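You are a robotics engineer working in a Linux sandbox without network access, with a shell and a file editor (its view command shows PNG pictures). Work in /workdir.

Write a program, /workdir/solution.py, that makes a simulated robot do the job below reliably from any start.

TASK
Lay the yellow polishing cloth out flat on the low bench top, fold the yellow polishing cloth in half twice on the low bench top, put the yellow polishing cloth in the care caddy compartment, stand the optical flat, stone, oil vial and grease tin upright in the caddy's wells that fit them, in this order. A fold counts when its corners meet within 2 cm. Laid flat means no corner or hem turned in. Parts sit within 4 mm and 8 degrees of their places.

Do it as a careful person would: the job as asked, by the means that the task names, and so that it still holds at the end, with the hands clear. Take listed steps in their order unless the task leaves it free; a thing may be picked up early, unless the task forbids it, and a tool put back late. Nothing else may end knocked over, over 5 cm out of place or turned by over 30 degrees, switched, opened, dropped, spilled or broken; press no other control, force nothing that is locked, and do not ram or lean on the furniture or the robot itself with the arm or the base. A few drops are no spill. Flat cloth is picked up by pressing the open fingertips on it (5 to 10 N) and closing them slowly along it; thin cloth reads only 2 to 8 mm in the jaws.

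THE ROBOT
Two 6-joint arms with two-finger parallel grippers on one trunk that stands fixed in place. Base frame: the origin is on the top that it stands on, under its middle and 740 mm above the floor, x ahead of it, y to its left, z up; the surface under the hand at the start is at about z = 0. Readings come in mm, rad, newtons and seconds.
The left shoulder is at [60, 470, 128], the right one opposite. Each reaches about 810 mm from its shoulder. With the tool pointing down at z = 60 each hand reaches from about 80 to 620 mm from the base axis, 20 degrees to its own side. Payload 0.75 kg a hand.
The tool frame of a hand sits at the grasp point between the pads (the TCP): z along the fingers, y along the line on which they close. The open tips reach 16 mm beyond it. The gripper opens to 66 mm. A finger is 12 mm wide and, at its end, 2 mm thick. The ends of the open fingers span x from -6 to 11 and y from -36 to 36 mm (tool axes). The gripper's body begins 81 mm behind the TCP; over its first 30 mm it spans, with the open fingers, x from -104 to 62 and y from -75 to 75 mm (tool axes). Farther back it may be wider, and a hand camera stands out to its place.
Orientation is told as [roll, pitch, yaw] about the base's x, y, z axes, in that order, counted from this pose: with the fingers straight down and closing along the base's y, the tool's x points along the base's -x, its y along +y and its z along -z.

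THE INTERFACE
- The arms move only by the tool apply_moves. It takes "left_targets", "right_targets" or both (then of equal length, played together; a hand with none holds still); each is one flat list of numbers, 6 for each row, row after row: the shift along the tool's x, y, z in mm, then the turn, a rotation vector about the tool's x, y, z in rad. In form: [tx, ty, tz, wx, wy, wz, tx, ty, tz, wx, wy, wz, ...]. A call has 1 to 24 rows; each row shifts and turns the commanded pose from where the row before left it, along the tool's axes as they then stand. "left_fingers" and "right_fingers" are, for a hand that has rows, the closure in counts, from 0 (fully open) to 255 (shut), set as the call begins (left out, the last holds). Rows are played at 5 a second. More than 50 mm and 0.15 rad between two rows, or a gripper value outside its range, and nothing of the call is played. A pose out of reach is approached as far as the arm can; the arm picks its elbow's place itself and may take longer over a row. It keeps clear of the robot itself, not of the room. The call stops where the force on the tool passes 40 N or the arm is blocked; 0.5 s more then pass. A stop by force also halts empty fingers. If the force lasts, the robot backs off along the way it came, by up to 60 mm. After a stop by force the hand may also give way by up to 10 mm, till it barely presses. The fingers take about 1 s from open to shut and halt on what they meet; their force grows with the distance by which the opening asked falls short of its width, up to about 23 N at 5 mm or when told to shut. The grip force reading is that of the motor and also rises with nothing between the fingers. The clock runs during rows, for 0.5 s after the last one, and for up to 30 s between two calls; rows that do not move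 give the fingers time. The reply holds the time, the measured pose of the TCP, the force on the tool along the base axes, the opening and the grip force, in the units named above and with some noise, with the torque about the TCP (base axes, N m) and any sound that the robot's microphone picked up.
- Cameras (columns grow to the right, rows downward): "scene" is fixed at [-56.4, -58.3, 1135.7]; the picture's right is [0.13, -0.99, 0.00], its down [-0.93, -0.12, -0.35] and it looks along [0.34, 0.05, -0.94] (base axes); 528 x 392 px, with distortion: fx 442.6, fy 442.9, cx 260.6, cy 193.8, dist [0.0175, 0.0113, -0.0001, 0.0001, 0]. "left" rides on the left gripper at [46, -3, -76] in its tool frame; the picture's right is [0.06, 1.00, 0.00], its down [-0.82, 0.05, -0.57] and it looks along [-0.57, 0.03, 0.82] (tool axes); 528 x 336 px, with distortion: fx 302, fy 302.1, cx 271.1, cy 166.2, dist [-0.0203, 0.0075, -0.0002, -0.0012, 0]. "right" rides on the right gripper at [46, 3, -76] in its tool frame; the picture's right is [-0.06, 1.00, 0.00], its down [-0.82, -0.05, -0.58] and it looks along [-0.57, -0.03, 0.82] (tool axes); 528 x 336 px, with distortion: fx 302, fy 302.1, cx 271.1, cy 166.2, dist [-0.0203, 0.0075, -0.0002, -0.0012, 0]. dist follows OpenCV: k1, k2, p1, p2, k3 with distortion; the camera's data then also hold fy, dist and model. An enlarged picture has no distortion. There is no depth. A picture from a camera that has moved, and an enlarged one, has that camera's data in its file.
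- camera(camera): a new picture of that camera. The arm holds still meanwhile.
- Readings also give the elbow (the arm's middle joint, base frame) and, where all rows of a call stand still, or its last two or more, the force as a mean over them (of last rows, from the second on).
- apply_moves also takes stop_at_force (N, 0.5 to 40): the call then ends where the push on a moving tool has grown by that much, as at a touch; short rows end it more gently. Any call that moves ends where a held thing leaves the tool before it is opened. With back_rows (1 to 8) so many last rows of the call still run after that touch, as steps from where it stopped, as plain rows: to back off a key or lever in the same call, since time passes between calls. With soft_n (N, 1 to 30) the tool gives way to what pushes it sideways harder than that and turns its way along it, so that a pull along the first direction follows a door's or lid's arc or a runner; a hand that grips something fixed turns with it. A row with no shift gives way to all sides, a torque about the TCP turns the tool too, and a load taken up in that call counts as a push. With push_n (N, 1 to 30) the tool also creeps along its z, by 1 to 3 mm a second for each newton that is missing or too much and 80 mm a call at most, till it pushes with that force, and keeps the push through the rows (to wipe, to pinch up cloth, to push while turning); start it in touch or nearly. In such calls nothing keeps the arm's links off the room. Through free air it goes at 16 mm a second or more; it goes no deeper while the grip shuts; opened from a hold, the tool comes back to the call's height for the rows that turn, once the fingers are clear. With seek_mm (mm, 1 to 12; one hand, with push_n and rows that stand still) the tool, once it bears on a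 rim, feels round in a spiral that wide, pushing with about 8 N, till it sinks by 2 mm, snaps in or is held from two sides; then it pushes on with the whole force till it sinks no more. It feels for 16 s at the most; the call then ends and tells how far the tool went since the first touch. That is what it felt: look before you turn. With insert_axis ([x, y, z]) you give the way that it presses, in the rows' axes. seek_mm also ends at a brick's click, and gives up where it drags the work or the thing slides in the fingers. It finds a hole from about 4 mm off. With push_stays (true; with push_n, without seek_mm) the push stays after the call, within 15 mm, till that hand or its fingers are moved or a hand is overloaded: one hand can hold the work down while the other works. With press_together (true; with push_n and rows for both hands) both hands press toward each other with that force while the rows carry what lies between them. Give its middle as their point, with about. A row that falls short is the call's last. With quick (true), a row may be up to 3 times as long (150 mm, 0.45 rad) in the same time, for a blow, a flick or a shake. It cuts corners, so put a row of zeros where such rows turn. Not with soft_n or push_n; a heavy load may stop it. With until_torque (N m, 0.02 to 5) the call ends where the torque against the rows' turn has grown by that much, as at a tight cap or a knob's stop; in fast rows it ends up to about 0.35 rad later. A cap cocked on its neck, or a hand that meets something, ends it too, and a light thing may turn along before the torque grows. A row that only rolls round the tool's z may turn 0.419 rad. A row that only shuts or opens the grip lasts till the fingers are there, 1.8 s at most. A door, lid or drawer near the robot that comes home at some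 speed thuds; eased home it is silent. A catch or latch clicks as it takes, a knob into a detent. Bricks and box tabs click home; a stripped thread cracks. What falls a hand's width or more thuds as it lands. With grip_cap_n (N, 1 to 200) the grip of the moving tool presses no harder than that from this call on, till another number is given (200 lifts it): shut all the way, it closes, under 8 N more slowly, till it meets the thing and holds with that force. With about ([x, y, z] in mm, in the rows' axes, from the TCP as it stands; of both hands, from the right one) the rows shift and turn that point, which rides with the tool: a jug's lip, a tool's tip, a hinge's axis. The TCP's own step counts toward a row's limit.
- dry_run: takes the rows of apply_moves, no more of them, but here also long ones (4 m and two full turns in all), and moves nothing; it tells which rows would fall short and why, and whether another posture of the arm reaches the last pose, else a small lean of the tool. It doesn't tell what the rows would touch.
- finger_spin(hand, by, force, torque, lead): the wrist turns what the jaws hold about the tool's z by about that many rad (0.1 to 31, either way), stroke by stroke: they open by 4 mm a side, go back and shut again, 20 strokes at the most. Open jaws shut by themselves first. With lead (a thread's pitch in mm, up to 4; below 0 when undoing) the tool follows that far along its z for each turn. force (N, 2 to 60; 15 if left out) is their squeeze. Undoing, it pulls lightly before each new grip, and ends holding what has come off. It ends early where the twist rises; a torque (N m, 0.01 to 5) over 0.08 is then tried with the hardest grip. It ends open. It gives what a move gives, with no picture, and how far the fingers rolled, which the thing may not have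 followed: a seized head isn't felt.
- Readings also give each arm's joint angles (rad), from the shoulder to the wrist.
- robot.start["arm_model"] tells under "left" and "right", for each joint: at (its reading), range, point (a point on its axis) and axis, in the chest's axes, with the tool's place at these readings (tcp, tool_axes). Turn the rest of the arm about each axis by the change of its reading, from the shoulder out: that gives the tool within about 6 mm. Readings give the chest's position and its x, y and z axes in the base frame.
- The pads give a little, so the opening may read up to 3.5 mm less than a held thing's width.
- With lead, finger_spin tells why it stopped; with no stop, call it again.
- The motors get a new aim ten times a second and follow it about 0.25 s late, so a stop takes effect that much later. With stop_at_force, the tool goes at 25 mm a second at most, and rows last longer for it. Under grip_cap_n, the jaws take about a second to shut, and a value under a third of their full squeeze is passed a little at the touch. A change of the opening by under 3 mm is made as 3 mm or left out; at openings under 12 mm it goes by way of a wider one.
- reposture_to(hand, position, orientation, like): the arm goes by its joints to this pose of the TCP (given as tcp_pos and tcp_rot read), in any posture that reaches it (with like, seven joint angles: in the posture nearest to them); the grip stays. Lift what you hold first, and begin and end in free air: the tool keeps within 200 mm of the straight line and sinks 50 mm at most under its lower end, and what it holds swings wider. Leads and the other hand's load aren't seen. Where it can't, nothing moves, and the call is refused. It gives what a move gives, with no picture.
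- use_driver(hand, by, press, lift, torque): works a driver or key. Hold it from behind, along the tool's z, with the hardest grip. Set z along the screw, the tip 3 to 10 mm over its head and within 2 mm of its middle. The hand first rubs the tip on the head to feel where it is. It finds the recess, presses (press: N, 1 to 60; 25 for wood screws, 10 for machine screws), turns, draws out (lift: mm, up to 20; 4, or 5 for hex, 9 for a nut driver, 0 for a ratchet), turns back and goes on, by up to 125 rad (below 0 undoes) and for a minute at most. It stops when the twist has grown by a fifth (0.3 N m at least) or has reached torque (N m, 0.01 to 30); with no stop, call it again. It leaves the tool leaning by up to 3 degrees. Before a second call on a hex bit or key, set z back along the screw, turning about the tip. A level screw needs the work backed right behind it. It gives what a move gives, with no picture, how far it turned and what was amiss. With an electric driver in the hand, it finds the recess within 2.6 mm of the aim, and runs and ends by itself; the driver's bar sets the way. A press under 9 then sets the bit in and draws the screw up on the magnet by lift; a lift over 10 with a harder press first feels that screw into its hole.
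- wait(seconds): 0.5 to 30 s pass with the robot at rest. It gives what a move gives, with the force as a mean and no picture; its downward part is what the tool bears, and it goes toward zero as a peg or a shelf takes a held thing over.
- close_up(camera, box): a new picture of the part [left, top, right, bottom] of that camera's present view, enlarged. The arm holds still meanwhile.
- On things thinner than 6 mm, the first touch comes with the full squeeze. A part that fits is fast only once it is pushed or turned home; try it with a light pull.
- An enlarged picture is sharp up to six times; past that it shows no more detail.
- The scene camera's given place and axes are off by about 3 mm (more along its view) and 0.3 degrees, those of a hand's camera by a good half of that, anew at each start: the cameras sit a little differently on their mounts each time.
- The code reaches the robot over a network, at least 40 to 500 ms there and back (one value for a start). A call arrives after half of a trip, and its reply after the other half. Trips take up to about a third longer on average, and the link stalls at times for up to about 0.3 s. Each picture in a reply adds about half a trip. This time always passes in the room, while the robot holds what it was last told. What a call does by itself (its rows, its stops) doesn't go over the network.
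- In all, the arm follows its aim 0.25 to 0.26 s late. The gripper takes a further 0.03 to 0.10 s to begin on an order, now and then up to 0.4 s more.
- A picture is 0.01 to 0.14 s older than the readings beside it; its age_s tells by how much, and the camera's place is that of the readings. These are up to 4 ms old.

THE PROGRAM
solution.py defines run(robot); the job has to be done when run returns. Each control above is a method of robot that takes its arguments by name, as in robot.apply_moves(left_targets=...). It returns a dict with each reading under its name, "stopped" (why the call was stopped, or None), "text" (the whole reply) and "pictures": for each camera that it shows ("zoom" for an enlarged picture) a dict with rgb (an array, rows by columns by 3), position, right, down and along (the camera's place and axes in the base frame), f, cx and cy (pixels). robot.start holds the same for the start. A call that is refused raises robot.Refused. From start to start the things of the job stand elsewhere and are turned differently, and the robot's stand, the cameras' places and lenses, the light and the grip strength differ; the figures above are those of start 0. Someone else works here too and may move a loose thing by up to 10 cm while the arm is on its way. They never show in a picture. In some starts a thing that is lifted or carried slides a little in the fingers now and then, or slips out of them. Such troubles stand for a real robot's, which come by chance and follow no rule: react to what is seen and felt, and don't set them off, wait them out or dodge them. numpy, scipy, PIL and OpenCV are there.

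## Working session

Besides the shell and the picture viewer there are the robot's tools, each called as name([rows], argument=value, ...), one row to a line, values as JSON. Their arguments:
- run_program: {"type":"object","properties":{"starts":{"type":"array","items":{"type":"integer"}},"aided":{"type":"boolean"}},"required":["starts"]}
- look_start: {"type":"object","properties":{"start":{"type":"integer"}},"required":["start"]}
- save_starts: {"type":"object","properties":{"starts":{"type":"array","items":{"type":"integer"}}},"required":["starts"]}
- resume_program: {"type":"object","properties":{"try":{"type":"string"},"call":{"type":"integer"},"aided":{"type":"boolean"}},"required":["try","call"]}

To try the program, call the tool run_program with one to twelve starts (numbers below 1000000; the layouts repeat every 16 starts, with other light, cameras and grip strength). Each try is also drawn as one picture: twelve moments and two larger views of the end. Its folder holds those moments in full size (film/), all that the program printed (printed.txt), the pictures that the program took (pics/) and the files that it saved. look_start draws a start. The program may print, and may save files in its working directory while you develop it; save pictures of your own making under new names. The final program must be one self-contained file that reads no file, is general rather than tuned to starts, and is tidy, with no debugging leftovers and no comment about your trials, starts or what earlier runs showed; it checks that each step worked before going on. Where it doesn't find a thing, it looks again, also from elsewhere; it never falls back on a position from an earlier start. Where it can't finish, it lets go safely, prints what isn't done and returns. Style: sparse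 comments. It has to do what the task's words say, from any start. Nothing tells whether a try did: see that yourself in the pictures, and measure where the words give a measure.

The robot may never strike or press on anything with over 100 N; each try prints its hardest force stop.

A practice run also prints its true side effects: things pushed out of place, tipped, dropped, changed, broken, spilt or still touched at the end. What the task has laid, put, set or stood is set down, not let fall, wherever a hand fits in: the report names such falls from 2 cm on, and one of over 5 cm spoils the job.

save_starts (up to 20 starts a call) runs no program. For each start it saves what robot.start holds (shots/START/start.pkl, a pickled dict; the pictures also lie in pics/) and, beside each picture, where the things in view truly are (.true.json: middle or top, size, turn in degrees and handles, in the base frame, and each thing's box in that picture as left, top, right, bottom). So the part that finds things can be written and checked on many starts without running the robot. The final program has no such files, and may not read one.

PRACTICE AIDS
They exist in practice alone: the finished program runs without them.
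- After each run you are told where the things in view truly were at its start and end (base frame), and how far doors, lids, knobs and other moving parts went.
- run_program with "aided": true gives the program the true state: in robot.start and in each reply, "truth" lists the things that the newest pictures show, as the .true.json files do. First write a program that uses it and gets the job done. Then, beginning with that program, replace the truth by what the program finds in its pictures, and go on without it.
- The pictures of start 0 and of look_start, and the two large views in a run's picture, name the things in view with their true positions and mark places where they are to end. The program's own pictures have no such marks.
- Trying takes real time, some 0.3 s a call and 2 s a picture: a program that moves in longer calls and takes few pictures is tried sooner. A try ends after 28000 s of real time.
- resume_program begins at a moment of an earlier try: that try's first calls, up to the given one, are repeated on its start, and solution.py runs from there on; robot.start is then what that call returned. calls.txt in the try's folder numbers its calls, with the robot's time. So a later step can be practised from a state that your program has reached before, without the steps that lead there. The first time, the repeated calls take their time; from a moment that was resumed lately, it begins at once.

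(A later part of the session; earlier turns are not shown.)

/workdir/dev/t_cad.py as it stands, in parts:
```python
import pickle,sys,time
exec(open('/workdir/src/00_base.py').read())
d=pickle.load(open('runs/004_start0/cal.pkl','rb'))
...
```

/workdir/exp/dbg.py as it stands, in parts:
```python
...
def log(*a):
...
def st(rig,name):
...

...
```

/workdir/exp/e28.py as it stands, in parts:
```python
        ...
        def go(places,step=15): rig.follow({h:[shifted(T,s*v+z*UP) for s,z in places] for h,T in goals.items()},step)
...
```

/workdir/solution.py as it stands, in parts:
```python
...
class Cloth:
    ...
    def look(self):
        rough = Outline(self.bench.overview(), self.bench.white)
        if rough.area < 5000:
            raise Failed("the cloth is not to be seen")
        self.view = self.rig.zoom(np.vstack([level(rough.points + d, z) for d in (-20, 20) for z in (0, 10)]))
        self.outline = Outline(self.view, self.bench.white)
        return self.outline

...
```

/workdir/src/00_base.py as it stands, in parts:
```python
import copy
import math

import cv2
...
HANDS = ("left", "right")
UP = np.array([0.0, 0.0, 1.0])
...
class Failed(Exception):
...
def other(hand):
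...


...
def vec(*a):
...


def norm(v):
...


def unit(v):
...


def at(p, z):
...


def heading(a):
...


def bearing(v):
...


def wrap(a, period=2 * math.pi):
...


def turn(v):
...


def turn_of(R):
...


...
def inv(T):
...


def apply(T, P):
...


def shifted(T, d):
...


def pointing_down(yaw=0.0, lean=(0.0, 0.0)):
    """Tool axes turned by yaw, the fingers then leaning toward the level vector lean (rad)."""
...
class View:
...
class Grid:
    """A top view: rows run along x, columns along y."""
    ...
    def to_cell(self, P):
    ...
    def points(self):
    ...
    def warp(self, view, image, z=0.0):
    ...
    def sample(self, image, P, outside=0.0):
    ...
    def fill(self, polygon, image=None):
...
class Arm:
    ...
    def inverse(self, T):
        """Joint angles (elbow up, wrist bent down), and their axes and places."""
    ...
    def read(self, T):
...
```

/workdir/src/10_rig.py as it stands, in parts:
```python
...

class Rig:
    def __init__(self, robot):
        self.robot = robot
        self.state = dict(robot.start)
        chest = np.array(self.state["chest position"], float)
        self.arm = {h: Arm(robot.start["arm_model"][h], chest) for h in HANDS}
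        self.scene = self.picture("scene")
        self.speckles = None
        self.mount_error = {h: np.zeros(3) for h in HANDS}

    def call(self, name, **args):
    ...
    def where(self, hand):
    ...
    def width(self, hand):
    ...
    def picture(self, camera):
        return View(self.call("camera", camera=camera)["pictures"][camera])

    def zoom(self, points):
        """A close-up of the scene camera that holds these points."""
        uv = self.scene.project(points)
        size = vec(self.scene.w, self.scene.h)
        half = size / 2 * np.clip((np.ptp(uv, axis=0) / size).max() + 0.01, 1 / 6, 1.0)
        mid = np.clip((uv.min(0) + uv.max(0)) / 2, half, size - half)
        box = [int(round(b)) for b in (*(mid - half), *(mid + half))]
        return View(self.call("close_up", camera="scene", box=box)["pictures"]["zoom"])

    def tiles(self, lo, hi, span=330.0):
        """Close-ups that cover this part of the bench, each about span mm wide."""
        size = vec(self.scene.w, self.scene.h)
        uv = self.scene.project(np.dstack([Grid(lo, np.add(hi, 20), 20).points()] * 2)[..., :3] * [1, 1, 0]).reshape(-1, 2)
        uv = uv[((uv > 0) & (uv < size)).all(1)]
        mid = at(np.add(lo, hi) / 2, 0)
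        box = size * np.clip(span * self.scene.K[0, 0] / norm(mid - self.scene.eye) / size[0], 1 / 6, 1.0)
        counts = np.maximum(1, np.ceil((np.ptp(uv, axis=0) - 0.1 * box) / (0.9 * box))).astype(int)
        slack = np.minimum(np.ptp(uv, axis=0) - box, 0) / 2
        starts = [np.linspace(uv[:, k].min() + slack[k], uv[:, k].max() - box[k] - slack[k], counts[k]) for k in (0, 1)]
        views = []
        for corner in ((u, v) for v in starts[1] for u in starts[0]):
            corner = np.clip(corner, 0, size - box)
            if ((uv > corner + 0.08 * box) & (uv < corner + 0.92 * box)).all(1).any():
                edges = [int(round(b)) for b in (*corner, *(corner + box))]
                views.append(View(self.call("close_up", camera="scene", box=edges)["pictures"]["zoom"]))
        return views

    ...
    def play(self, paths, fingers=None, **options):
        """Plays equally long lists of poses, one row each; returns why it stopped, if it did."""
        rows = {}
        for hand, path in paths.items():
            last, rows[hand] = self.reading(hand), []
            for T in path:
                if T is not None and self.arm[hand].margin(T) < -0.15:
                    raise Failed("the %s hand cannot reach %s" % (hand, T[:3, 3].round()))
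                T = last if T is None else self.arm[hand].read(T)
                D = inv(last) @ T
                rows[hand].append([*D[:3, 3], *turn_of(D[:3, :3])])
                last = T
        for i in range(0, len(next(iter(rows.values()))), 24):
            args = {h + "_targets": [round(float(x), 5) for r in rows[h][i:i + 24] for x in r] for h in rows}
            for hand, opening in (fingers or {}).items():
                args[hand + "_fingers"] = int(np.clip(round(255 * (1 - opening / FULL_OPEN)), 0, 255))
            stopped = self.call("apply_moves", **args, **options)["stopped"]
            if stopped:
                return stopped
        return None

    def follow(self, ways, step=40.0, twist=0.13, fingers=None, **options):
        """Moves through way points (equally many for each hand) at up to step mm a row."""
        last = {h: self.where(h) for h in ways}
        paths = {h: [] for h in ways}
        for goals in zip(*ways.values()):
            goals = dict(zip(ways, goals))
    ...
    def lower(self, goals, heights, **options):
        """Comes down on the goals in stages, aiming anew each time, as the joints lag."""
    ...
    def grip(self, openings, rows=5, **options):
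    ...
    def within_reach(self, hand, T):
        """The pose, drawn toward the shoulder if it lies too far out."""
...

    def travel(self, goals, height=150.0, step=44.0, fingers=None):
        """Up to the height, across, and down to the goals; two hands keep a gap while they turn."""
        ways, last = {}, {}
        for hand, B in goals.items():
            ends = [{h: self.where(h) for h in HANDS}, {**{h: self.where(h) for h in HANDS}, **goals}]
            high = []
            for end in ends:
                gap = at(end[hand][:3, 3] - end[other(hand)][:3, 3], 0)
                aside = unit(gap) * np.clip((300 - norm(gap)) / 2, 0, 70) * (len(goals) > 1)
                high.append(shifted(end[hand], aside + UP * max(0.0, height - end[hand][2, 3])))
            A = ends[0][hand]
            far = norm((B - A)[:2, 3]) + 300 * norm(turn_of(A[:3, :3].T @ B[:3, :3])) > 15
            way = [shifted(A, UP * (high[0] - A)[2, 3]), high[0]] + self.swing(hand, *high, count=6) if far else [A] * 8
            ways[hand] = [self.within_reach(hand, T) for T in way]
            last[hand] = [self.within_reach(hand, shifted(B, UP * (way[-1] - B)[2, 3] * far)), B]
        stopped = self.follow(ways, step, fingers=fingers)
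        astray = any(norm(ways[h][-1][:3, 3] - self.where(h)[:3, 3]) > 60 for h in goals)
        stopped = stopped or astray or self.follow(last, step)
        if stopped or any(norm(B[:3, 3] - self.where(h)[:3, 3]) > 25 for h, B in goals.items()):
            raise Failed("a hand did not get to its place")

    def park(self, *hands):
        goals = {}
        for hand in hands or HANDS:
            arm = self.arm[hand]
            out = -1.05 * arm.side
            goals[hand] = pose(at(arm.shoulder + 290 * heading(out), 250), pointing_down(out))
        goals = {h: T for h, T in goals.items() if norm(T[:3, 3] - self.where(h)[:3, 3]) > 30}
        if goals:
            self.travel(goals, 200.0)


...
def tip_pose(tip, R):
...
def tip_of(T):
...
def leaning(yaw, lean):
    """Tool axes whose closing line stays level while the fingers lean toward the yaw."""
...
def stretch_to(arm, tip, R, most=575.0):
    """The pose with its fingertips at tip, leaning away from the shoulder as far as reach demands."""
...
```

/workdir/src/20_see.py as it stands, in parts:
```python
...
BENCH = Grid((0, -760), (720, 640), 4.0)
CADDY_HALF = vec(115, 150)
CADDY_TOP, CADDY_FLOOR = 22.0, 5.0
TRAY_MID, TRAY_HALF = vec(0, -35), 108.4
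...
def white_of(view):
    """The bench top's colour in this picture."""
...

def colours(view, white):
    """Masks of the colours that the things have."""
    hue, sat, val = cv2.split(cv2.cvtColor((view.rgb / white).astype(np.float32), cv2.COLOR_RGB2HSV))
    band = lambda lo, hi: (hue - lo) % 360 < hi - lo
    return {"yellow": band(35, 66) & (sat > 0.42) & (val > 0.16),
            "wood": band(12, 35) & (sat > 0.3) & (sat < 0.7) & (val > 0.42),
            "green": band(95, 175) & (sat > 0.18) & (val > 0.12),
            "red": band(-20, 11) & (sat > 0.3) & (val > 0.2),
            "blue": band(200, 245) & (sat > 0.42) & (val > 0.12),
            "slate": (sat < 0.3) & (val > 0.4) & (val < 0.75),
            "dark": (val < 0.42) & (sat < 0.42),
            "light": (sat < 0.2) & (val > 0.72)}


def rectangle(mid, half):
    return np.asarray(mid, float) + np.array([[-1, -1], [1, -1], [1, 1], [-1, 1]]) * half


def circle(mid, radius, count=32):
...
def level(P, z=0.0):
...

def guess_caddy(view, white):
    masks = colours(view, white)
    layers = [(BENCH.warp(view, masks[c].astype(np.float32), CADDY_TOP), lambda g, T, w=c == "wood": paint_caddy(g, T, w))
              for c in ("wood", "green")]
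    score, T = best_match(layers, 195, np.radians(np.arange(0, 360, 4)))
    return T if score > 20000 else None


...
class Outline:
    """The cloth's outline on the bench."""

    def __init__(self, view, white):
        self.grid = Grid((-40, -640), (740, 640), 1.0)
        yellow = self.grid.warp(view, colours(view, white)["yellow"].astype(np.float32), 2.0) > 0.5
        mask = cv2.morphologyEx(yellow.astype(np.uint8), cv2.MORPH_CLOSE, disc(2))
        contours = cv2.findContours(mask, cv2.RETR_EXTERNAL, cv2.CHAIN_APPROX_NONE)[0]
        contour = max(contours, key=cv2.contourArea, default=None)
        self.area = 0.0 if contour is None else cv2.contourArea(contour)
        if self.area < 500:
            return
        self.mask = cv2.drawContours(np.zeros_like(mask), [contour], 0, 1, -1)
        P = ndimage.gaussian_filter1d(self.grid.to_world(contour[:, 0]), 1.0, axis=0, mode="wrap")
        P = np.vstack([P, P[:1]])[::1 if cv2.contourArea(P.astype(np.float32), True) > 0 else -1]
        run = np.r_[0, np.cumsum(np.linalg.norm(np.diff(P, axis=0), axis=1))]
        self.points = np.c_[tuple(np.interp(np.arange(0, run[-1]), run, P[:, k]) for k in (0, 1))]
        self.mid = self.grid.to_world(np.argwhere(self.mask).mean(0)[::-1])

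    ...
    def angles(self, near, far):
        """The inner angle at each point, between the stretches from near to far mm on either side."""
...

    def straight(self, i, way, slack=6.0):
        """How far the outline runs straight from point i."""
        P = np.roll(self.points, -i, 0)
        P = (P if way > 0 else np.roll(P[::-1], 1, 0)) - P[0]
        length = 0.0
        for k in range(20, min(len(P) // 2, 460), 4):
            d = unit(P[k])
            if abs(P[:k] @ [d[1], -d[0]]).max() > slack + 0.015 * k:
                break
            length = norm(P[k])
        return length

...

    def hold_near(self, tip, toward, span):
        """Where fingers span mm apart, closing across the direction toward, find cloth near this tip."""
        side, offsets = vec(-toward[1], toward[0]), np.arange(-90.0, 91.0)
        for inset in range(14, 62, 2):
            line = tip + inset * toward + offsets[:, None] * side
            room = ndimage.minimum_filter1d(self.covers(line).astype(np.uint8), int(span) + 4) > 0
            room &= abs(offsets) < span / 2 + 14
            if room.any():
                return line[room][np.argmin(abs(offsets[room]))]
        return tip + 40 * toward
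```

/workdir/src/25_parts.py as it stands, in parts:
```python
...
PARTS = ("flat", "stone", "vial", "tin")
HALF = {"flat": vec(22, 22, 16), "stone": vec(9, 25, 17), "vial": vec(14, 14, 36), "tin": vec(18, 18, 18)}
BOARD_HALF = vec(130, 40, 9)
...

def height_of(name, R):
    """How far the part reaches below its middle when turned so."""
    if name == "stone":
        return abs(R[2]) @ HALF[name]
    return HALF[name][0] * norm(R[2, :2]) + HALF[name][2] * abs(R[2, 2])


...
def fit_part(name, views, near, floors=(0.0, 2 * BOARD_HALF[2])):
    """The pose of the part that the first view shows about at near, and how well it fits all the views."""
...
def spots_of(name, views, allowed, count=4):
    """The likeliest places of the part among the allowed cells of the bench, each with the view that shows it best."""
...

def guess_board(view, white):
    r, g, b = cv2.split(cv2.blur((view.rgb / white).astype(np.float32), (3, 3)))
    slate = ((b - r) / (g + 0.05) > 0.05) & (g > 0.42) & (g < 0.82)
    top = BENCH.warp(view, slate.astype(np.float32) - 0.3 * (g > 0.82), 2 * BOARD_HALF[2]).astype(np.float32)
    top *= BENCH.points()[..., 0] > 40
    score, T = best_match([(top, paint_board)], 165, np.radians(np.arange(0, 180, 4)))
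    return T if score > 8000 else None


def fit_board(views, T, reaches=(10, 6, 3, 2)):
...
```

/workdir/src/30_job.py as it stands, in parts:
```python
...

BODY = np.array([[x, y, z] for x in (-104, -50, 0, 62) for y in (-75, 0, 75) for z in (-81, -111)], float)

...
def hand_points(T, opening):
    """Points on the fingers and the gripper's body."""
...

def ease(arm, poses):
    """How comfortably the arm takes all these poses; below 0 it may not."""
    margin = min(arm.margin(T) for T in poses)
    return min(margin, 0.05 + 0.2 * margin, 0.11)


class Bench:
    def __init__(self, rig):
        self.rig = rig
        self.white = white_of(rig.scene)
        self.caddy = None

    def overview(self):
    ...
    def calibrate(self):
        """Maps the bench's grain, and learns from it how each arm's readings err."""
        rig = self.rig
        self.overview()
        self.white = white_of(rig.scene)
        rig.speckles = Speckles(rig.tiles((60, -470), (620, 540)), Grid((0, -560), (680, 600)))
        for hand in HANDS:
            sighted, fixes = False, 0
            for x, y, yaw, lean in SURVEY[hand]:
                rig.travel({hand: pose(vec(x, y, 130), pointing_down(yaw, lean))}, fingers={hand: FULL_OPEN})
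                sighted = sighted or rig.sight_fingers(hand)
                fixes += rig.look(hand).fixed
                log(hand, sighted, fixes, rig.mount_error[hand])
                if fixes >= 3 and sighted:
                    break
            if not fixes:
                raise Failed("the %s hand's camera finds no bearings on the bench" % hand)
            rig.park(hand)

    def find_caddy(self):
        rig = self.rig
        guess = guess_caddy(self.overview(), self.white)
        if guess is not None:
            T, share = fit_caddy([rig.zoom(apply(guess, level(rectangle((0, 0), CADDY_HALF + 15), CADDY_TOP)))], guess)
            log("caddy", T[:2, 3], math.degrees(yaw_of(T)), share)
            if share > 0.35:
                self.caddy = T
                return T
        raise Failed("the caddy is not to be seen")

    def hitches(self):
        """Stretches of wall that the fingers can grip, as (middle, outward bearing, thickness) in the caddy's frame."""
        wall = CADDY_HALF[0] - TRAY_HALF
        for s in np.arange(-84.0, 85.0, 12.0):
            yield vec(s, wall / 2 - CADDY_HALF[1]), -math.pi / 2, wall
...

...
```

```bash
cd /workdir
python3 - <<'E'
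p='/workdir/src/10_rig.py'; s=open(p).read()
s=s.replace('''        self.scene = self.picture("scene")
        self.speckles''','''        self.white = None
        self.scene = self.picture("scene")
        self.speckles''')
s=s.replace('''        return View(self.call("camera", camera=camera)["pictures"][camera])
''','''        view = View(self.call("camera", camera=camera)["pictures"][camera])
        view.white = self.white if camera == "scene" and self.white is not None else white_of(view)
        return view

    def close_up(self, box):
        view = View(self.call("close_up", camera="scene", box=[int(round(b)) for b in box])["pictures"]["zoom"])
        view.white = self.scene.white
        return view
''')
s=s.replace('''        box = [int(round(b)) for b in (*(mid - half), *(mid + half))]
        return View(self.call("close_up", camera="scene", box=box)["pictures"]["zoom"])
''','''        return self.close_up([*(mid - half), *(mid + half)])
''')
s=s.replace('''                edges = [int(round(b)) for b in (*corner, *(corner + box))]
                views.append(View(self.call("close_up", camera="scene", box=edges)["pictures"]["zoom"]))
''','''                views.append(self.close_up([*corner, *(corner + box)]))
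''')
s=s.replace('''            if stopped:
                return stopped
        return None

    def follow''','''            if stopped:
                return stopped
            for hand, path in paths.items():
                T = path[min(i + 23, len(path) - 1)]
                if T is not None and not options and norm(T[:3, 3] - self.where(hand)[:3, 3]) > 35:
                    return FELL_SHORT
        return None

    def follow''')
s=s.replace('''class Rig:''','''FELL_SHORT = "fell short"


class Rig:''')
a=s.index('    def travel('); b=s.index('    def park(')
s=s[:a]+'''    def route(self, goals, height):
        """Way points up to the height, across, and down to the goals; two hands keep a gap while they turn."""
        ends = [{h: self.where(h) for h in HANDS}, {**{h: self.where(h) for h in HANDS}, **goals}]
        ways = {}
        for hand, B in goals.items():
            high = []
            for end in ends:
                gap = at(end[hand][:3, 3] - end[other(hand)][:3, 3], 0)
                aside = unit(gap) * np.clip((300 - norm(gap)) / 2, 0, 70) * (len(goals) > 1)
                high.append(shifted(end[hand], aside + UP * max(0.0, height - end[hand][2, 3])))
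            A = ends[0][hand]
            far = norm((B - A)[:2, 3]) + 300 * norm(turn_of(A[:3, :3].T @ B[:3, :3])) > 15
            way = [shifted(A, UP * (high[0] - A)[2, 3]), high[0]] + self.swing(hand, *high, count=6) if far else [A] * 8
            way.append(shifted(B, UP * (way[-1] - B)[2, 3] * far))
            ways[hand] = [self.within_reach(hand, T) for T in way] + [B]
        return ways

    def travel(self, goals, height=150.0, step=44.0, fingers=None):
        for _ in range(3):
            ways = self.route(goals, height)
            stopped = (self.follow({h: way[:-2] for h, way in ways.items()}, step, fingers=fingers)
                       or self.follow({h: way[-2:] for h, way in ways.items()}, step))
            if not stopped and all(norm(B[:3, 3] - self.where(h)[:3, 3]) < 25 for h, B in goals.items()):
                return
            log("travel", stopped, {h: (B[:3, 3], self.where(h)[:3, 3]) for h, B in goals.items()})
            height += 30
        raise Failed("a hand did not get to its place")

'''+s[b:]
open(p,'w').write(s)

p='/workdir/src/20_see.py'; s=open(p).read()
s=s.replace("def colours(view, white):","def colours(view):").replace("(view.rgb / white).astype(np.float32), cv2.COLOR_RGB2HSV","(view.rgb / view.white).astype(np.float32), cv2.COLOR_RGB2HSV")
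a=s.index('            "red": band'); b=s.index('def rectangle')
s=s[:a].rstrip().rstrip(',')+'}\n\n\n'+s[b:]
s=s.replace("def guess_caddy(view, white):\n    masks = colours(view, white)","def guess_caddy(view):\n    masks = colours(view)")
s=s.replace('''    def __init__(self, view, white):
        self.grid = Grid((-40, -640), (740, 640), 1.0)
        yellow = self.grid.warp(view, colours(view, white)["yellow"].astype(np.float32), 2.0) > 0.5''','''    def __init__(self, view, z=2.0):
        self.view, self.grid = view, Grid((-40, -760), (740, 640), 1.0)
        yellow = self.grid.warp(view, colours(view)["yellow"].astype(np.float32), z) > 0.5''')
a=s.index('    def straight(self')
s=s[:a]+'''    def lying_flat(self):
        """Where the outline casts no shade, as a hem on the bench does not and a fold does."""
        along = np.roll(self.points, -4, 0) - np.roll(self.points, 4, 0)
        out = along[:, ::-1] * [1, -1] / np.linalg.norm(along, axis=1, keepdims=True).clip(1e-6)
        grey = (self.grid.warp(self.view, self.view.rgb) / self.view.white).mean(2).astype(np.float32)
        near = np.median([self.grid.sample(grey, self.points + out * d) for d in (4, 5, 6, 7)], axis=0)
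        gap = cv2.distanceTransform(1 - self.mask, cv2.DIST_L2, 3)
        bare = ((gap > 16) & (gap < 50) & (grey > 0.7)).astype(np.float32)
        bench = cv2.blur(grey * bare, (81, 81)) / (cv2.blur(bare, (81, 81)) + 1e-6)
        shade = 1 - near / self.grid.sample(bench, self.points).clip(0.5)
        return np.clip((0.14 - ndimage.median_filter(shade, 15, mode="wrap")) / 0.08, 0, 1)

    def hem(self, i, way, flat):
        """The stretch of outline that runs straight and flat from point i."""
        order = (i + way * np.arange(min(len(self.points) // 2, 335))) % len(self.points)
        P, flat, end = self.points[order], flat[order], 30
        for k in range(30, len(P), 3):
            d = unit(P[k] - P[0])
            if abs((P[:k] - P[0]) @ [d[1], -d[0]]).max() > 5.0 + 0.025 * k:
                break
            if flat[:k].mean() > 0.6 and (flat[k - 20:k].mean() > 0.5 or k > 270):
                end = k
        return P[:end]

    def tips(self):
        """The outline's convex corners, with how much (0 to 1) each looks like one of the cloth's own."""
        close, wide = self.angles(0, 9)[0], self.angles(0, 24)[0]
        sides, a, _ = self.angles(5, 30)
        bend, flat, found = close + wide, self.lying_flat(), []
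        for i in np.flatnonzero((bend == ndimage.minimum_filter1d(bend, 41, mode="wrap")) & (wide < 2.5)):
            lying = [flat[(i + way * np.arange(4, 34)) % len(flat)].mean() for way in (1, -1)]
            own = (np.clip((0.5 - abs(sides[i] - math.pi / 2)) / 0.3, 0, 1) * np.clip((0.9 - close[i] + sides[i]) / 0.4, 0, 1)
                   * (0.3 + 0.7 * lying[0]) * (0.3 + 0.7 * lying[1]))
            found.append({"at": self.points[i], "angle": sides[i], "own": own,
                          "inward": turn([0, 0, sides[i] / 2])[:2, :2] @ unit(a[i]),
                          "hems": {way: self.hem(i, way, flat) for way in (1, -1)}})
        return found

    def quadrangle(self):
        """The corners where the outline's four sides meet, and how far the cloth stays away from each."""
        box = cv2.boxPoints(cv2.minAreaRect(self.points.astype(np.float32))).astype(float)
        lines = []
        for a, b in zip(box, np.roll(box, -1, 0)):
            d, length = unit(b - a), norm(b - a)
            s, off = (self.points - a) @ d, abs((self.points - a) @ [d[1], -d[0]])
            side = self.points[(s > 0.15 * length) & (s < 0.85 * length) & (off < 30)]
            line = cv2.fitLine(side.astype(np.float32), cv2.DIST_HUBER, 1.0, 0.01, 0.001).ravel() if len(side) > 20 else (*d, *a)
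            lines.append(np.cross([line[2], line[3], 1.0], [line[2] + line[0], line[3] + line[1], 1.0]))
        meet = np.cross(np.roll(lines, 1, 0), lines)
        corners = meet[:, :2] / np.where(abs(meet[:, 2:]) > 0.1, meet[:, 2:], 0.1)
        return corners, np.linalg.norm(self.points - corners[:, None], axis=2).min(1)

'''+s[s.index('    def hold_near'):]
open(p,'w').write(s)

p='/workdir/src/25_parts.py'; s=open(p).read()
s=s.replace("def guess_board(view, white):","def guess_board(view):").replace("(view.rgb / white).astype(np.float32), (3, 3)","(view.rgb / view.white).astype(np.float32), (3, 3)")
open(p,'w').write(s)

p='/workdir/src/30_job.py'; s=open(p).read()
s=s.replace('''        self.white = white_of(rig.scene)
        self.caddy = None
''','''        self.caddy, self.board, self.parts = None, None, {}
''').replace('''        self.overview()
        self.white = white_of(rig.scene)
''','''        rig.white = self.overview().white
''').replace("guess_caddy(self.overview(), self.white)","guess_caddy(self.overview())")
s=s.replace('''    def hitches(self):''','''    def heights(self, without=None):
        """A map of how high things stand on the bench."""
        things = [(circle((0, 0), 55), 900.0)]
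        for arm in self.rig.arm.values():
            things += [(circle(arm.shoulder[:2], 122), 20.0), (circle(arm.shoulder[:2], 80), 190.0)]
        for T, half, top in ((self.board, BOARD_HALF[:2], 2 * BOARD_HALF[2]), (self.caddy, CADDY_HALF, CADDY_TOP)):
            if T is not None:
                things.append((apply(T, level(rectangle((0, 0), half))), top))
        for name, T in self.parts.items():
            if name != without:
                P = apply(T, hull_of(name))
                things.append((cv2.convexHull(P[:, :2].astype(np.float32))[:, 0], P[:, 2].max()))
        return np.max([MAP.fill(polygon) * np.float32(top) for polygon, top in things], axis=0)

    def room(self, without=None):
        """A map of how far each place is from things, and from the end of the work area."""
        P = MAP.points()
        free = (self.heights(without) == 0) & (P[..., 0] < 590) & (P[..., 1] < 530)
        return cv2.distanceTransform(free.astype(np.uint8), cv2.DIST_L2, 5) * MAP.cell

    def spot(self, name, views):
        """Roughly places a part from the one picture that shows it best."""
        P = BENCH.points()
        allowed = (P[..., 0] < 680) & (P[..., 1] < 600) & (np.linalg.norm(P, axis=2) > 70)
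        for arm in self.rig.arm.values():
            allowed &= np.linalg.norm(P - arm.shoulder[:2], axis=2) > 120
        for spot, view in spots_of(name, views, allowed):
            T, quality = fit_part(name, [view], spot)
            log("  spot", name, T[:3, 3], round(quality, 2))
            if quality > 0.55:
                self.parts[name] = T
                return spot, view
        return None

    def survey(self):
        """Finds the board and the parts about it."""
        guess = guess_board(self.overview())
        mid = vec(260, 340) if guess is None else guess[:2, 3]
        views = self.rig.tiles(mid - (160, 220), mid + (160, 200))
        self.board = None if guess is None else fit_board(views, guess)[0]
        for name in PARTS:
            self.spot(name, views)

    def hitches(self):''')
s=s.replace('''BODY = ''','''MAP = Grid((-80, -800), (720, 640), 2.0)
BODY = ''',1)
s=s.replace('''def ease(arm''','''def hands_apart(A, B):
    """The gap between the bodies of two grippers."""
    gaps = []
    for D in (inv(A) @ B, inv(B) @ A):
        P = apply(D, BODY)
        gaps.append(np.linalg.norm(P - np.clip(P, (-104, -75, -200), (62, 75, -81)), axis=1).min())
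    return min(gaps)


def ease(arm''')
s=s.replace("for x in (-104, -50, 0, 62) for y in (-75, 0, 75) for z in (-81, -111)","for x in np.linspace(-104, 62, 7) for y in np.linspace(-75, 75, 7) for z in (-81, -111)")
s=s.replace("BODY = np.array([[x, y, z] for x in np.linspace(-104, 62, 7) for y in np.linspace(-75, 75, 7) for z in (-81, -111)], float)","BODY = np.array([[x, y, z] for x in np.linspace(-104, 62, 7) for y in np.linspace(-75, 75, 7) for z in (-81, -111)])")
open(p,'w').write(s)
p='/workdir/src/25_parts.py'; s=open(p).read()
s=s.replace('''def height_of(name, R):''','''def hull_of(name):
    half = HALF[name]
    rim = rectangle((0, 0), half[:2]) if name == "stone" else circle((0, 0), half[0], 16)
    return np.vstack([level(rim, -half[2]), level(rim, half[2])])


def height_of(name, R):''')
open(p,'w').write(s)
E
cat > src/40_cloth.py <<'E'


# ---------------------------------------------------------------- the cloth

SIDE = 313.0
PINCH = 48.0
INSET = 14.0
FOLD_X = 234.0
# The second fold swings one end of the strip about its middle: bearing and rise in degrees, and slack.
ROLL = [(10, 6, 2), (25, 10, 5), (45, 13, 8), (67, 15, 8), (90, 18, 8), (105, 22, 7), (120, 27, 5), (135, 31, 3),
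        (150, 32, 1), (163, 31, 0), (170, 22, 0), (176, 12, 0), (180, 0, 0)]


def sides_of(corners):
    return np.linalg.norm(corners - np.roll(corners, -1, 0), axis=1)


class Hold:
    """A place on a hem: u runs along the hem toward the other hold, v into the cloth."""

    def __init__(self, place, u, inside, skip=0.0):
        self.u, self.v = u, vec(-u[1], u[0]) * inside
        self.place = place + skip * u

    def spot(self, slant):
        """Where to pinch a ridge that runs at this angle to the hem."""
        c, s, half = abs(math.cos(slant)), abs(math.sin(slant)), PINCH / 2
        return self.place + self.u * max(INSET, half * s + 6 * c + 3) + self.v * max(INSET, half * c + 6 * s + 2)


class Cloth:
    def __init__(self, bench):
        self.bench, self.rig = bench, bench.rig
        self.outline, self.random = None, np.random.default_rng(0)
        taken = (bench.heights() > 0) & (MAP.points()[..., 0] > 150) & (MAP.points()[..., 1] > 60)
        taken &= MAP.fill(apply(bench.caddy, level(rectangle((0, 0), CADDY_HALF + 5)))) == 0
        self.y = float(np.clip(MAP.points()[taken][:, 1].min(initial=300) - 195, -110, -45))

    def look(self, z=2.0):
        rough = Outline(self.bench.overview())
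        if rough.area < 5000:
            raise Failed("the cloth is not to be seen")
        self.outline = Outline(self.rig.zoom(np.vstack([level(rough.points + d, h) for d in (-35, 35) for h in (0, 10)])), z)
        return self.outline

    def pinch(self, goals, opening=PINCH, push=7, heights=(20, 8)):
        rig = self.rig
        rig.travel({h: shifted(T, 50 * UP) for h, T in goals.items()}, 140, fingers={h: opening for h in goals})
        rig.lower(goals, heights)
        rig.play({h: [None] * 7 for h in goals}, push_n=push)
        rig.grip({h: 0 for h in goals}, 6, push_n=push)
        log("  pinch", [(h, tip_of(rig.where(h)) - tip_of(T), rig.width(h)) for h, T in goals.items()])
        return self.holds(goals)

    def holds(self, hands):
        return all(self.rig.width(h) > 0.7 for h in hands)

    def let_go(self, hands, opening=36, away=(0, 0, 0)):
        rig = self.rig
        self.rig.grip({h: opening for h in hands}, 3)
        ways = {h: [stretch_to(rig.arm[h], tip_of(rig.where(h)) + z * UP + np.multiply(away, z / 70), rig.where(h)[:3, :3])
                    for z in (25, 70)] for h in hands}
        rig.follow(ways, 20)

    def put_down(self, hands):
        """Lowers whatever the hands hold where they are, and lets go."""
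        rig = self.rig
        floor = self.bench.heights()
        goals = {}
        for h in hands:
            tip = tip_of(rig.where(h))
            z = ndimage.maximum_filter(floor, 41)[tuple(MAP.to_cell(tip)[::-1].astype(int))] + 20
            goals[h] = [stretch_to(rig.arm[h], at(tip, min(z, tip[2])), leaning(bearing(-rig.where(h)[:3, 0]), 0))]
        rig.follow(goals, 25)
        self.let_go(hands)

    # ------------------------------------------------------------ one hand

    def trail_plan(self, hand, T):
        """Fingertip poses that lift the cloth clear, and draw it out on the bench with its tail in the middle."""
        arm, room, best = self.rig.arm[hand], self.bench.room(), (-np.inf, None)
        start, twist = tip_of(T), wrap(bearing(-T[:3, 0]) - bearing(tip_of(T) - arm.shoulder))

        def held(p, twist=0.0):
            return stretch_to(arm, p, pointing_down(bearing(p - arm.shoulder) + twist))

        for x, dy, a in itertools.product(range(240, 481, 40), range(-120, 121, 40), np.radians(range(0, 360, 15))):
            tail, way = vec(x, self.y + dy, 0), heading(a)
            line = tail + np.outer((0, 130, 260, 380), way)
            clear = np.min(MAP.sample(room, line) - (50, 110, 90, 40))
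            score = min(clear, 0) / 20 - norm(tail + 90 * way - (350, self.y + 25, 0)) / 60 + self.random.random()
            if score > best[0]:
                drag = [at(tail - 25 * way, 440), at(tail + 50 * way, 360), at(tail + 330 * way, 70), at(line[-1], 14)]
                if ease(arm, [held(p) for p in drag]) > 0:
                    best = (score, drag)
        if best[1] is None:
            return None
        top = at(start + unit(at(arm.shoulder - start, 0)) * max(0.0, norm((start - arm.shoulder)[:2]) - 560), 500)
        stations = [at(start, 40), at(start, 200), top, at((top + best[1][0]) / 2, 500), *best[1]]
        twists = [twist, twist * 0.6] + [0.0] * 6
        return [held(a + (b - a) * s, u + (v - u) * s) for a, b, u, v in zip(stations, stations[1:], twists, twists[1:])
                for s in (0.0, 0.25, 0.5, 0.75)] + [held(stations[-1])]

    def trail(self, tips):
        """Hangs the cloth from its likeliest corner, so that another one comes out."""
        shape, heights, options = self.outline, self.bench.heights(), []
        for tip in tips:
            spot = shape.hold_near(tip["at"], tip["inward"], PINCH)
            worth = 3 * tip["own"] - tip["angle"] + self.random.random()
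            for hand, off, flip, lean in itertools.product(HANDS, (-0.6, 0, 0.6), (0, math.pi), np.arange(-0.6, 0.61, 0.2)):
                arm, T = self.rig.arm[hand], tip_pose(at(spot, 0), leaning(bearing(tip["inward"]) + off + flip, lean))
                comfort = ease(arm, [T, shifted(T, 50 * UP)])
                if comfort > 0 and clearance(heights, T, PINCH) > 8:
                    options.append((worth + 4 * comfort - 0.5 * abs(lean) - 0.4 * abs(off) - 0.15 * abs(arm.inverse(T)[0][5]),
                                    hand, T))
        for _, hand, T in sorted(options, key=lambda option: -option[0])[:12]:
            way = self.trail_plan(hand, T)
            if way:
                log(" single", hand, tip_of(T), "tail", tip_of(way[16]), "head", tip_of(way[-1]))
                if self.pinch({hand: T}) and not self.rig.follow({hand: way}, 30):
                    return self.let_go([hand])
                return self.put_down([hand])
        raise Failed("the cloth is out of reach")

    # ------------------------------------------------------------ two hands

    def hauls(self, grips, stations, slants=None):
        """Poses of both hands through stations (x, y, z, bearing from right to left, gap), from where they pinch."""
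        tips = [tip_of(grips[h]) for h in HANDS]
        first = vec(*(tips[0] + tips[1])[:2] / 2, 30, bearing(tips[0] - tips[1]), norm(tips[0] - tips[1]))
        stations = [first + (0, 0, 60, 0, 0)] + [vec(*s) for s in stations]
        marks = [(first, 0.0)] + [(a + (b - a) * s, min(1.0, max(0.0, k - 1 + s)))
                                  for k, (a, b) in enumerate(zip([first] + stations, stations)) for s in (0.25, 0.5, 0.75, 1.0)]
        ways = {}
        for hand, side in zip(HANDS, (0.5, -0.5)):
            T, slant = grips[hand], (slants or {}).get(hand, 0.0)
            yaw, lean = bearing(-T[:3, 0]), math.asin(T[2, 0] * -1)
            ways[hand] = [stretch_to(self.rig.arm[hand], m[:3] + side * m[4] * heading(m[3]),
                                     leaning(yaw + m[3] - first[3] + slant * s, lean * (1 - s))) for m, s in marks]
        return ways

    def spread_plan(self, holds, span):
        """Pinches at two holds, and the way on which the cloth is lifted, stretched and drawn out on the bench."""
        heights, best = self.bench.heights(), (-np.inf,)
        for pair in (holds, holds[::-1]):
            line = bearing(pair[0].place - pair[1].place)
            swing = wrap(math.pi / 2 - line)
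            if abs(swing) > 2.0:
                continue
            options = []
            for hand, hold in zip(HANDS, pair):
                arm, found = self.rig.arm[hand], []
                for slant, flip, lean in itertools.product(np.radians((0, 30, -30, 60, -60, 90)), (0, math.pi),
                                                           np.arange(-0.7, 0.71, 0.175)):
                    T = tip_pose(at(hold.spot(slant), 0), leaning(bearing(hold.u) + slant + flip, lean))
                    comfort = ease(arm, [T, shifted(T, 50 * UP)])
                    if comfort > 0 and clearance(heights, T, PINCH) > 8:
                        found.append((4 * comfort - 0.6 * abs(lean) - 0.7 * abs(slant) - 0.08 * abs(arm.inverse(T)[0][5]),
                                      T, (hold.spot(slant) - hold.place) @ hold.u))
                options.append(sorted(found, key=lambda option: -option[0])[:14])
            pairs = sorted(itertools.product(*options), key=lambda p: -p[0][0] - p[1][0])
            for left, right in [p for p in pairs if hands_apart(p[0][1], p[1][1]) > 14][:30]:
                score = left[0] + right[0] - 0.15 * abs(swing)
                if score <= best[0]:
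                    break
                grips = {"left": left[1], "right": right[1]}
                now = tip_of(left[1]) - tip_of(right[1])
                end = bearing(now) + wrap(math.pi / 2 - bearing(now))
                slants = {h: wrap(bearing(now * s) - bearing(hold.u)) for h, hold, s in zip(HANDS, pair, (-1, 1))}
                gap = max(span - left[2] - right[2], norm(now) - 10)
                way = -np.sign(np.cross(at(pair[0].u, 0), at(pair[0].v, 0))[2])
                x, y = 345 - 140 * way, self.y
                ways = self.hauls(grips, [(x + 60 * way, y, 230, end, norm(now)), (x, y, 345, end, gap),
                                          (x - 20 * way, y, 290, end, gap), (x + 230 * way, y, 60, end, gap),
                                          (x + 285 * way, y, 22, end, gap), (x + 277 * way, y, 4, end, gap)], slants)
                if (all(ease(self.rig.arm[h], ways[h]) > 0 for h in HANDS)
                        and min(map(hands_apart, *ways.values())) > 10):
                    best = (score, grips, ways, way)
        return best[1:]

    def spread(self, grips, ways, way):
        rig = self.rig
        if not self.pinch(grips) or rig.follow({h: w[:-4] for h, w in ways.items()}, 25):
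            return self.put_down(HANDS)
        log("  laid", [rig.width(h) for h in HANDS])
        rig.follow({h: w[-1:] for h, w in ways.items()}, 8)
        rig.play({h: [None] * 4 for h in HANDS}, push_n=6)
        rig.grip({h: 58 for h in HANDS}, 6, push_n=6)
        self.let_go(HANDS, 58)

    def spreads(self, tips):
        """Pairs of holds on one hem, with the hem's length between them, the most promising first."""
        def hold(tip, way):
            hem = tip["hems"][way]
            return Hold(tip["at"], unit(hem[:70][-1] - hem[0]), way)

        options = []
        for a, way in itertools.product(tips, (1, -1)):
            hem, start = a["hems"][way], hold(a, way)
            length, back = norm(hem[-1] - hem[0]), unit(hem[-70:][0] - hem[-1])
            if length > 150:
                ends = [b for b in tips if norm(b["at"] - hem[-1]) < 25 and norm(b["at"] - a["at"]) > SIDE - 25]
                end = Hold(ends[0]["at"], back, -way) if ends else Hold(hem[-1], back, -way, 8.0)
                worth = length / 100 + 2 * a["own"] + sum(0.5 + 2 * b["own"] for b in ends[:1])
                options.append((worth, [start, end], SIDE if ends else norm(end.place - start.place)))
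            for b in tips:
                gap = b["at"] - a["at"]
                if way > 0 and min(a["own"], b["own"]) > 0.35 and 110 < norm(gap) < SIDE + 12:
                    end = hold(b, -1)
                    facing = min(start.u @ unit(gap), -end.u @ unit(gap))
                    if facing > 0.2:
                        options.append((norm(gap) / 200 + facing + 2 * (a["own"] + b["own"]), [start, end], SIDE))
        options = [(worth + 0.4 * self.random.random(), *rest) for worth, *rest in options]
        return sorted((o for o in options if o[0] > 2.4), key=lambda option: -option[0])

    def step(self):
        tips = self.outline.tips()
        for worth, holds, span in self.spreads(tips)[:5]:
            plan = self.spread_plan(holds, span)
            log(" pair", round(worth, 1), holds[0].place, holds[1].place, round(span), bool(plan))
            if plan:
                return self.spread(*plan)
        self.trail(tips)

    def smooth(self, corners):
        """Strokes two corners outward with the shut fingertips, to draw out the pinches' ridges."""
        rig, far = self.rig, corners[np.argsort(corners[:, 0])]
        tips = self.outline.tips()
        own = lambda p: max((t["own"] for t in tips if norm(t["at"] - p) < 25), default=0.0)
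        lead, rear = (far[:2], far[2:]) if self.way < 0 else (far[2:], far[:2])
        lead, out = lead[np.argsort(-lead[:, 1])], at(unit(lead.sum(0) - rear.sum(0)), 0)
        u = unit(at(lead[1] - lead[0], 0))
        goals = {h: stretch_to(rig.arm[h], at(p, 0) + 25 * s * u - 12 * out, leaning(bearing(u), 0))
                 for h, p, s in zip(HANDS, lead, (1, -1))}
        goals["right"] = stretch_to(rig.arm["right"], tip_of(goals["right"]), leaning(bearing(-u), 0))
        rig.travel({h: shifted(T, 40 * UP) for h, T in goals.items()}, 130, fingers={h: 0 for h in HANDS})
        rig.lower(goals, (18, 7))
        rig.play({h: [None] * 5 for h in HANDS}, push_n=7)
        rig.follow({h: [shifted(rig.where(h), 40 * out)] for h in HANDS}, 8, push_n=7)
        self.let_go(HANDS, 0)

    # ------------------------------------------------------------ folding

    def fold(self, corners):
        rig, arm = self.rig, self.rig.arm["right"]
        order = corners[np.argsort(corners[:, 0])]
        near, far = (level(pair[np.argsort(-pair[:, 1])]) for pair in (order[:2], order[2:]))
        ends = (near + far) / 2 + 9 * unit((far - near).sum(0))
        u = unit(ends[1] - ends[0])
        grips = {h: tip_pose(p + s * INSET * u, leaning(bearing(-s * u), 0)) for h, p, s in zip(HANDS, ends, (1, -1))}
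        gap, y = norm(ends[1] - ends[0]) - 2 * INSET, self.y
        ways = self.hauls(grips, [(ends[:, 0].mean(), y, 170, math.pi / 2, gap)]
                          + [(FOLD_X + x, y, z, math.pi / 2, gap) for x, z in ((175, 170), (175, 150), (50, 40), (0, 13))])
        if not self.pinch(grips) or rig.follow(ways, 16) or not self.holds(HANDS):
            return self.put_down(HANDS)
        st(rig, "laid")
        self.let_go(["left"], away=(-12, 0, 0))
        rig.park("left")
        mid = vec(FOLD_X, y + 1, 12)
        radius, way = norm((tip_of(rig.where("right")) - mid)[:2]), []
        for a, rise, slack in ROLL:
            a, rise = math.radians(a) - math.pi / 2, math.radians(rise)
            tip = mid + (radius - slack) * (math.cos(rise) * heading(a) + math.sin(rise) * UP)
            way.append(stretch_to(arm, tip, leaning(a, 0)))
        if rig.follow({"right": way}, 15):
            return self.put_down(["right"])
        rig.follow({"right": way[-1:]}, 10)
        st(rig, "rolled")
        self.let_go(["right"], 26)

    def stow(self, corners):
        """Tows the folded cloth by its closed corner, low over the caddy's wall and into the compartment."""
        rig, arm, caddy = self.rig, self.rig.arm["right"], self.bench.caddy
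        closed = min(self.outline.tips(), key=lambda t: t["at"].sum())["at"]
        d = unit(at(self.outline.mid - closed, 0))
        start, mid = at(closed, 0) + 17 * d, apply(caddy, level(TRAY_MID))
        way = max((caddy[:3, :3] @ heading(a) for a in np.radians((45, 135, 225, 315))), key=lambda w: w @ unit(mid - start))
        yaw, twist = bearing(d), wrap(bearing(-way) - bearing(d))
        back, entry, end = start - 30 * d, mid - 190 * way, mid + 94 * way
        stations = [(at(start - 10 * d, 30), 0, -0.15), (at(back, 65), 0, -0.3)]
        stations += [(at(back + (entry - back) * s, 65), s, -0.3) for s in (0.25, 0.5, 0.75, 1.0)]
        stations += [(at(end - 60 * way, 65), 1, -0.3), (at(end - 20 * way, 25), 1, -0.15), (at(end, 8), 1, 0)]
        poses = [stretch_to(arm, p, leaning(yaw + twist * s, lean)) for p, s, lean in stations]
        if (not self.pinch({"right": tip_pose(start, leaning(yaw, 0))}, 56, 3, (26, 14, 6))
                or rig.follow({"right": poses[:2]}, 14) or rig.follow({"right": poses[2:7]}, 19)
                or rig.follow({"right": poses[7:]}, 12)):
            return self.put_down(["right"])
        self.let_go(["right"], 50)
E
python3 - <<'E'
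p='/workdir/src/00_base.py'; s=open(p).read()
s=s.replace("import copy\n","import copy\nimport itertools\n"); open(p,'w').write(s)
p='/workdir/src/30_job.py'; s=open(p).read()
s=s.replace('''def hands_apart''','''def clearance(heights, T, opening, most=20.0):
    """About how far the fingers and the gripper's body stay from the things on a height map."""
    P = np.vstack(hand_points(T, opening))
    for gap in np.arange(0.0, most, 3.0):
        cells = MAP.to_cell(P[:, None, :2] + circle((0, 0), gap, 8)).round().astype(int)
        tops = heights[cells[..., 1].clip(0, MAP.shape[0] - 1), cells[..., 0].clip(0, MAP.shape[1] - 1)]
        if ((tops > 0) & (tops + gap > P[:, 2:])).any():
            return gap - 1.5
    return most


def hands_apart''')
open(p,'w').write(s)
p='/workdir/src/40_cloth.py'; s=open(p).read()
s=s.replace("    def spread(self, grips, ways, way):\n        rig = self.rig\n","    def spread(self, grips, ways, way):\n        rig, self.way = self.rig, way\n")
s=s.replace('''        tips = self.outline.tips()
        own = lambda p: max((t["own"] for t in tips if norm(t["at"] - p) < 25), default=0.0)
''','')
open(p,'w').write(s)
E
cat exp/var.txt; cat runs/053_start0/log.txt | head -5 | cut -c1-250
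```

```text
[dict(inset=17,open=56,push=3,pref=-0.8,H=65,K=-0.3,start=190,end=118)]
{'inset': 17, 'open': 56, 'push': 3, 'pref': -0.8, 'H': 65, 'K': -0.3, 'start': 190, 'end': 118}
caddy [ 402.8 -462.2] 160.52581296724253 0.8010752688172043
c1 [[368, 140, 1], [365, 123, 1], [367, 128, 2], [360, 140, 1]] sides [17.3  5.5 13.9  8. ] 0.26 top 23.0
c1 area 24816 t 486.5 call 5
rect [294.   59.  164.  163.9   0. ]
```

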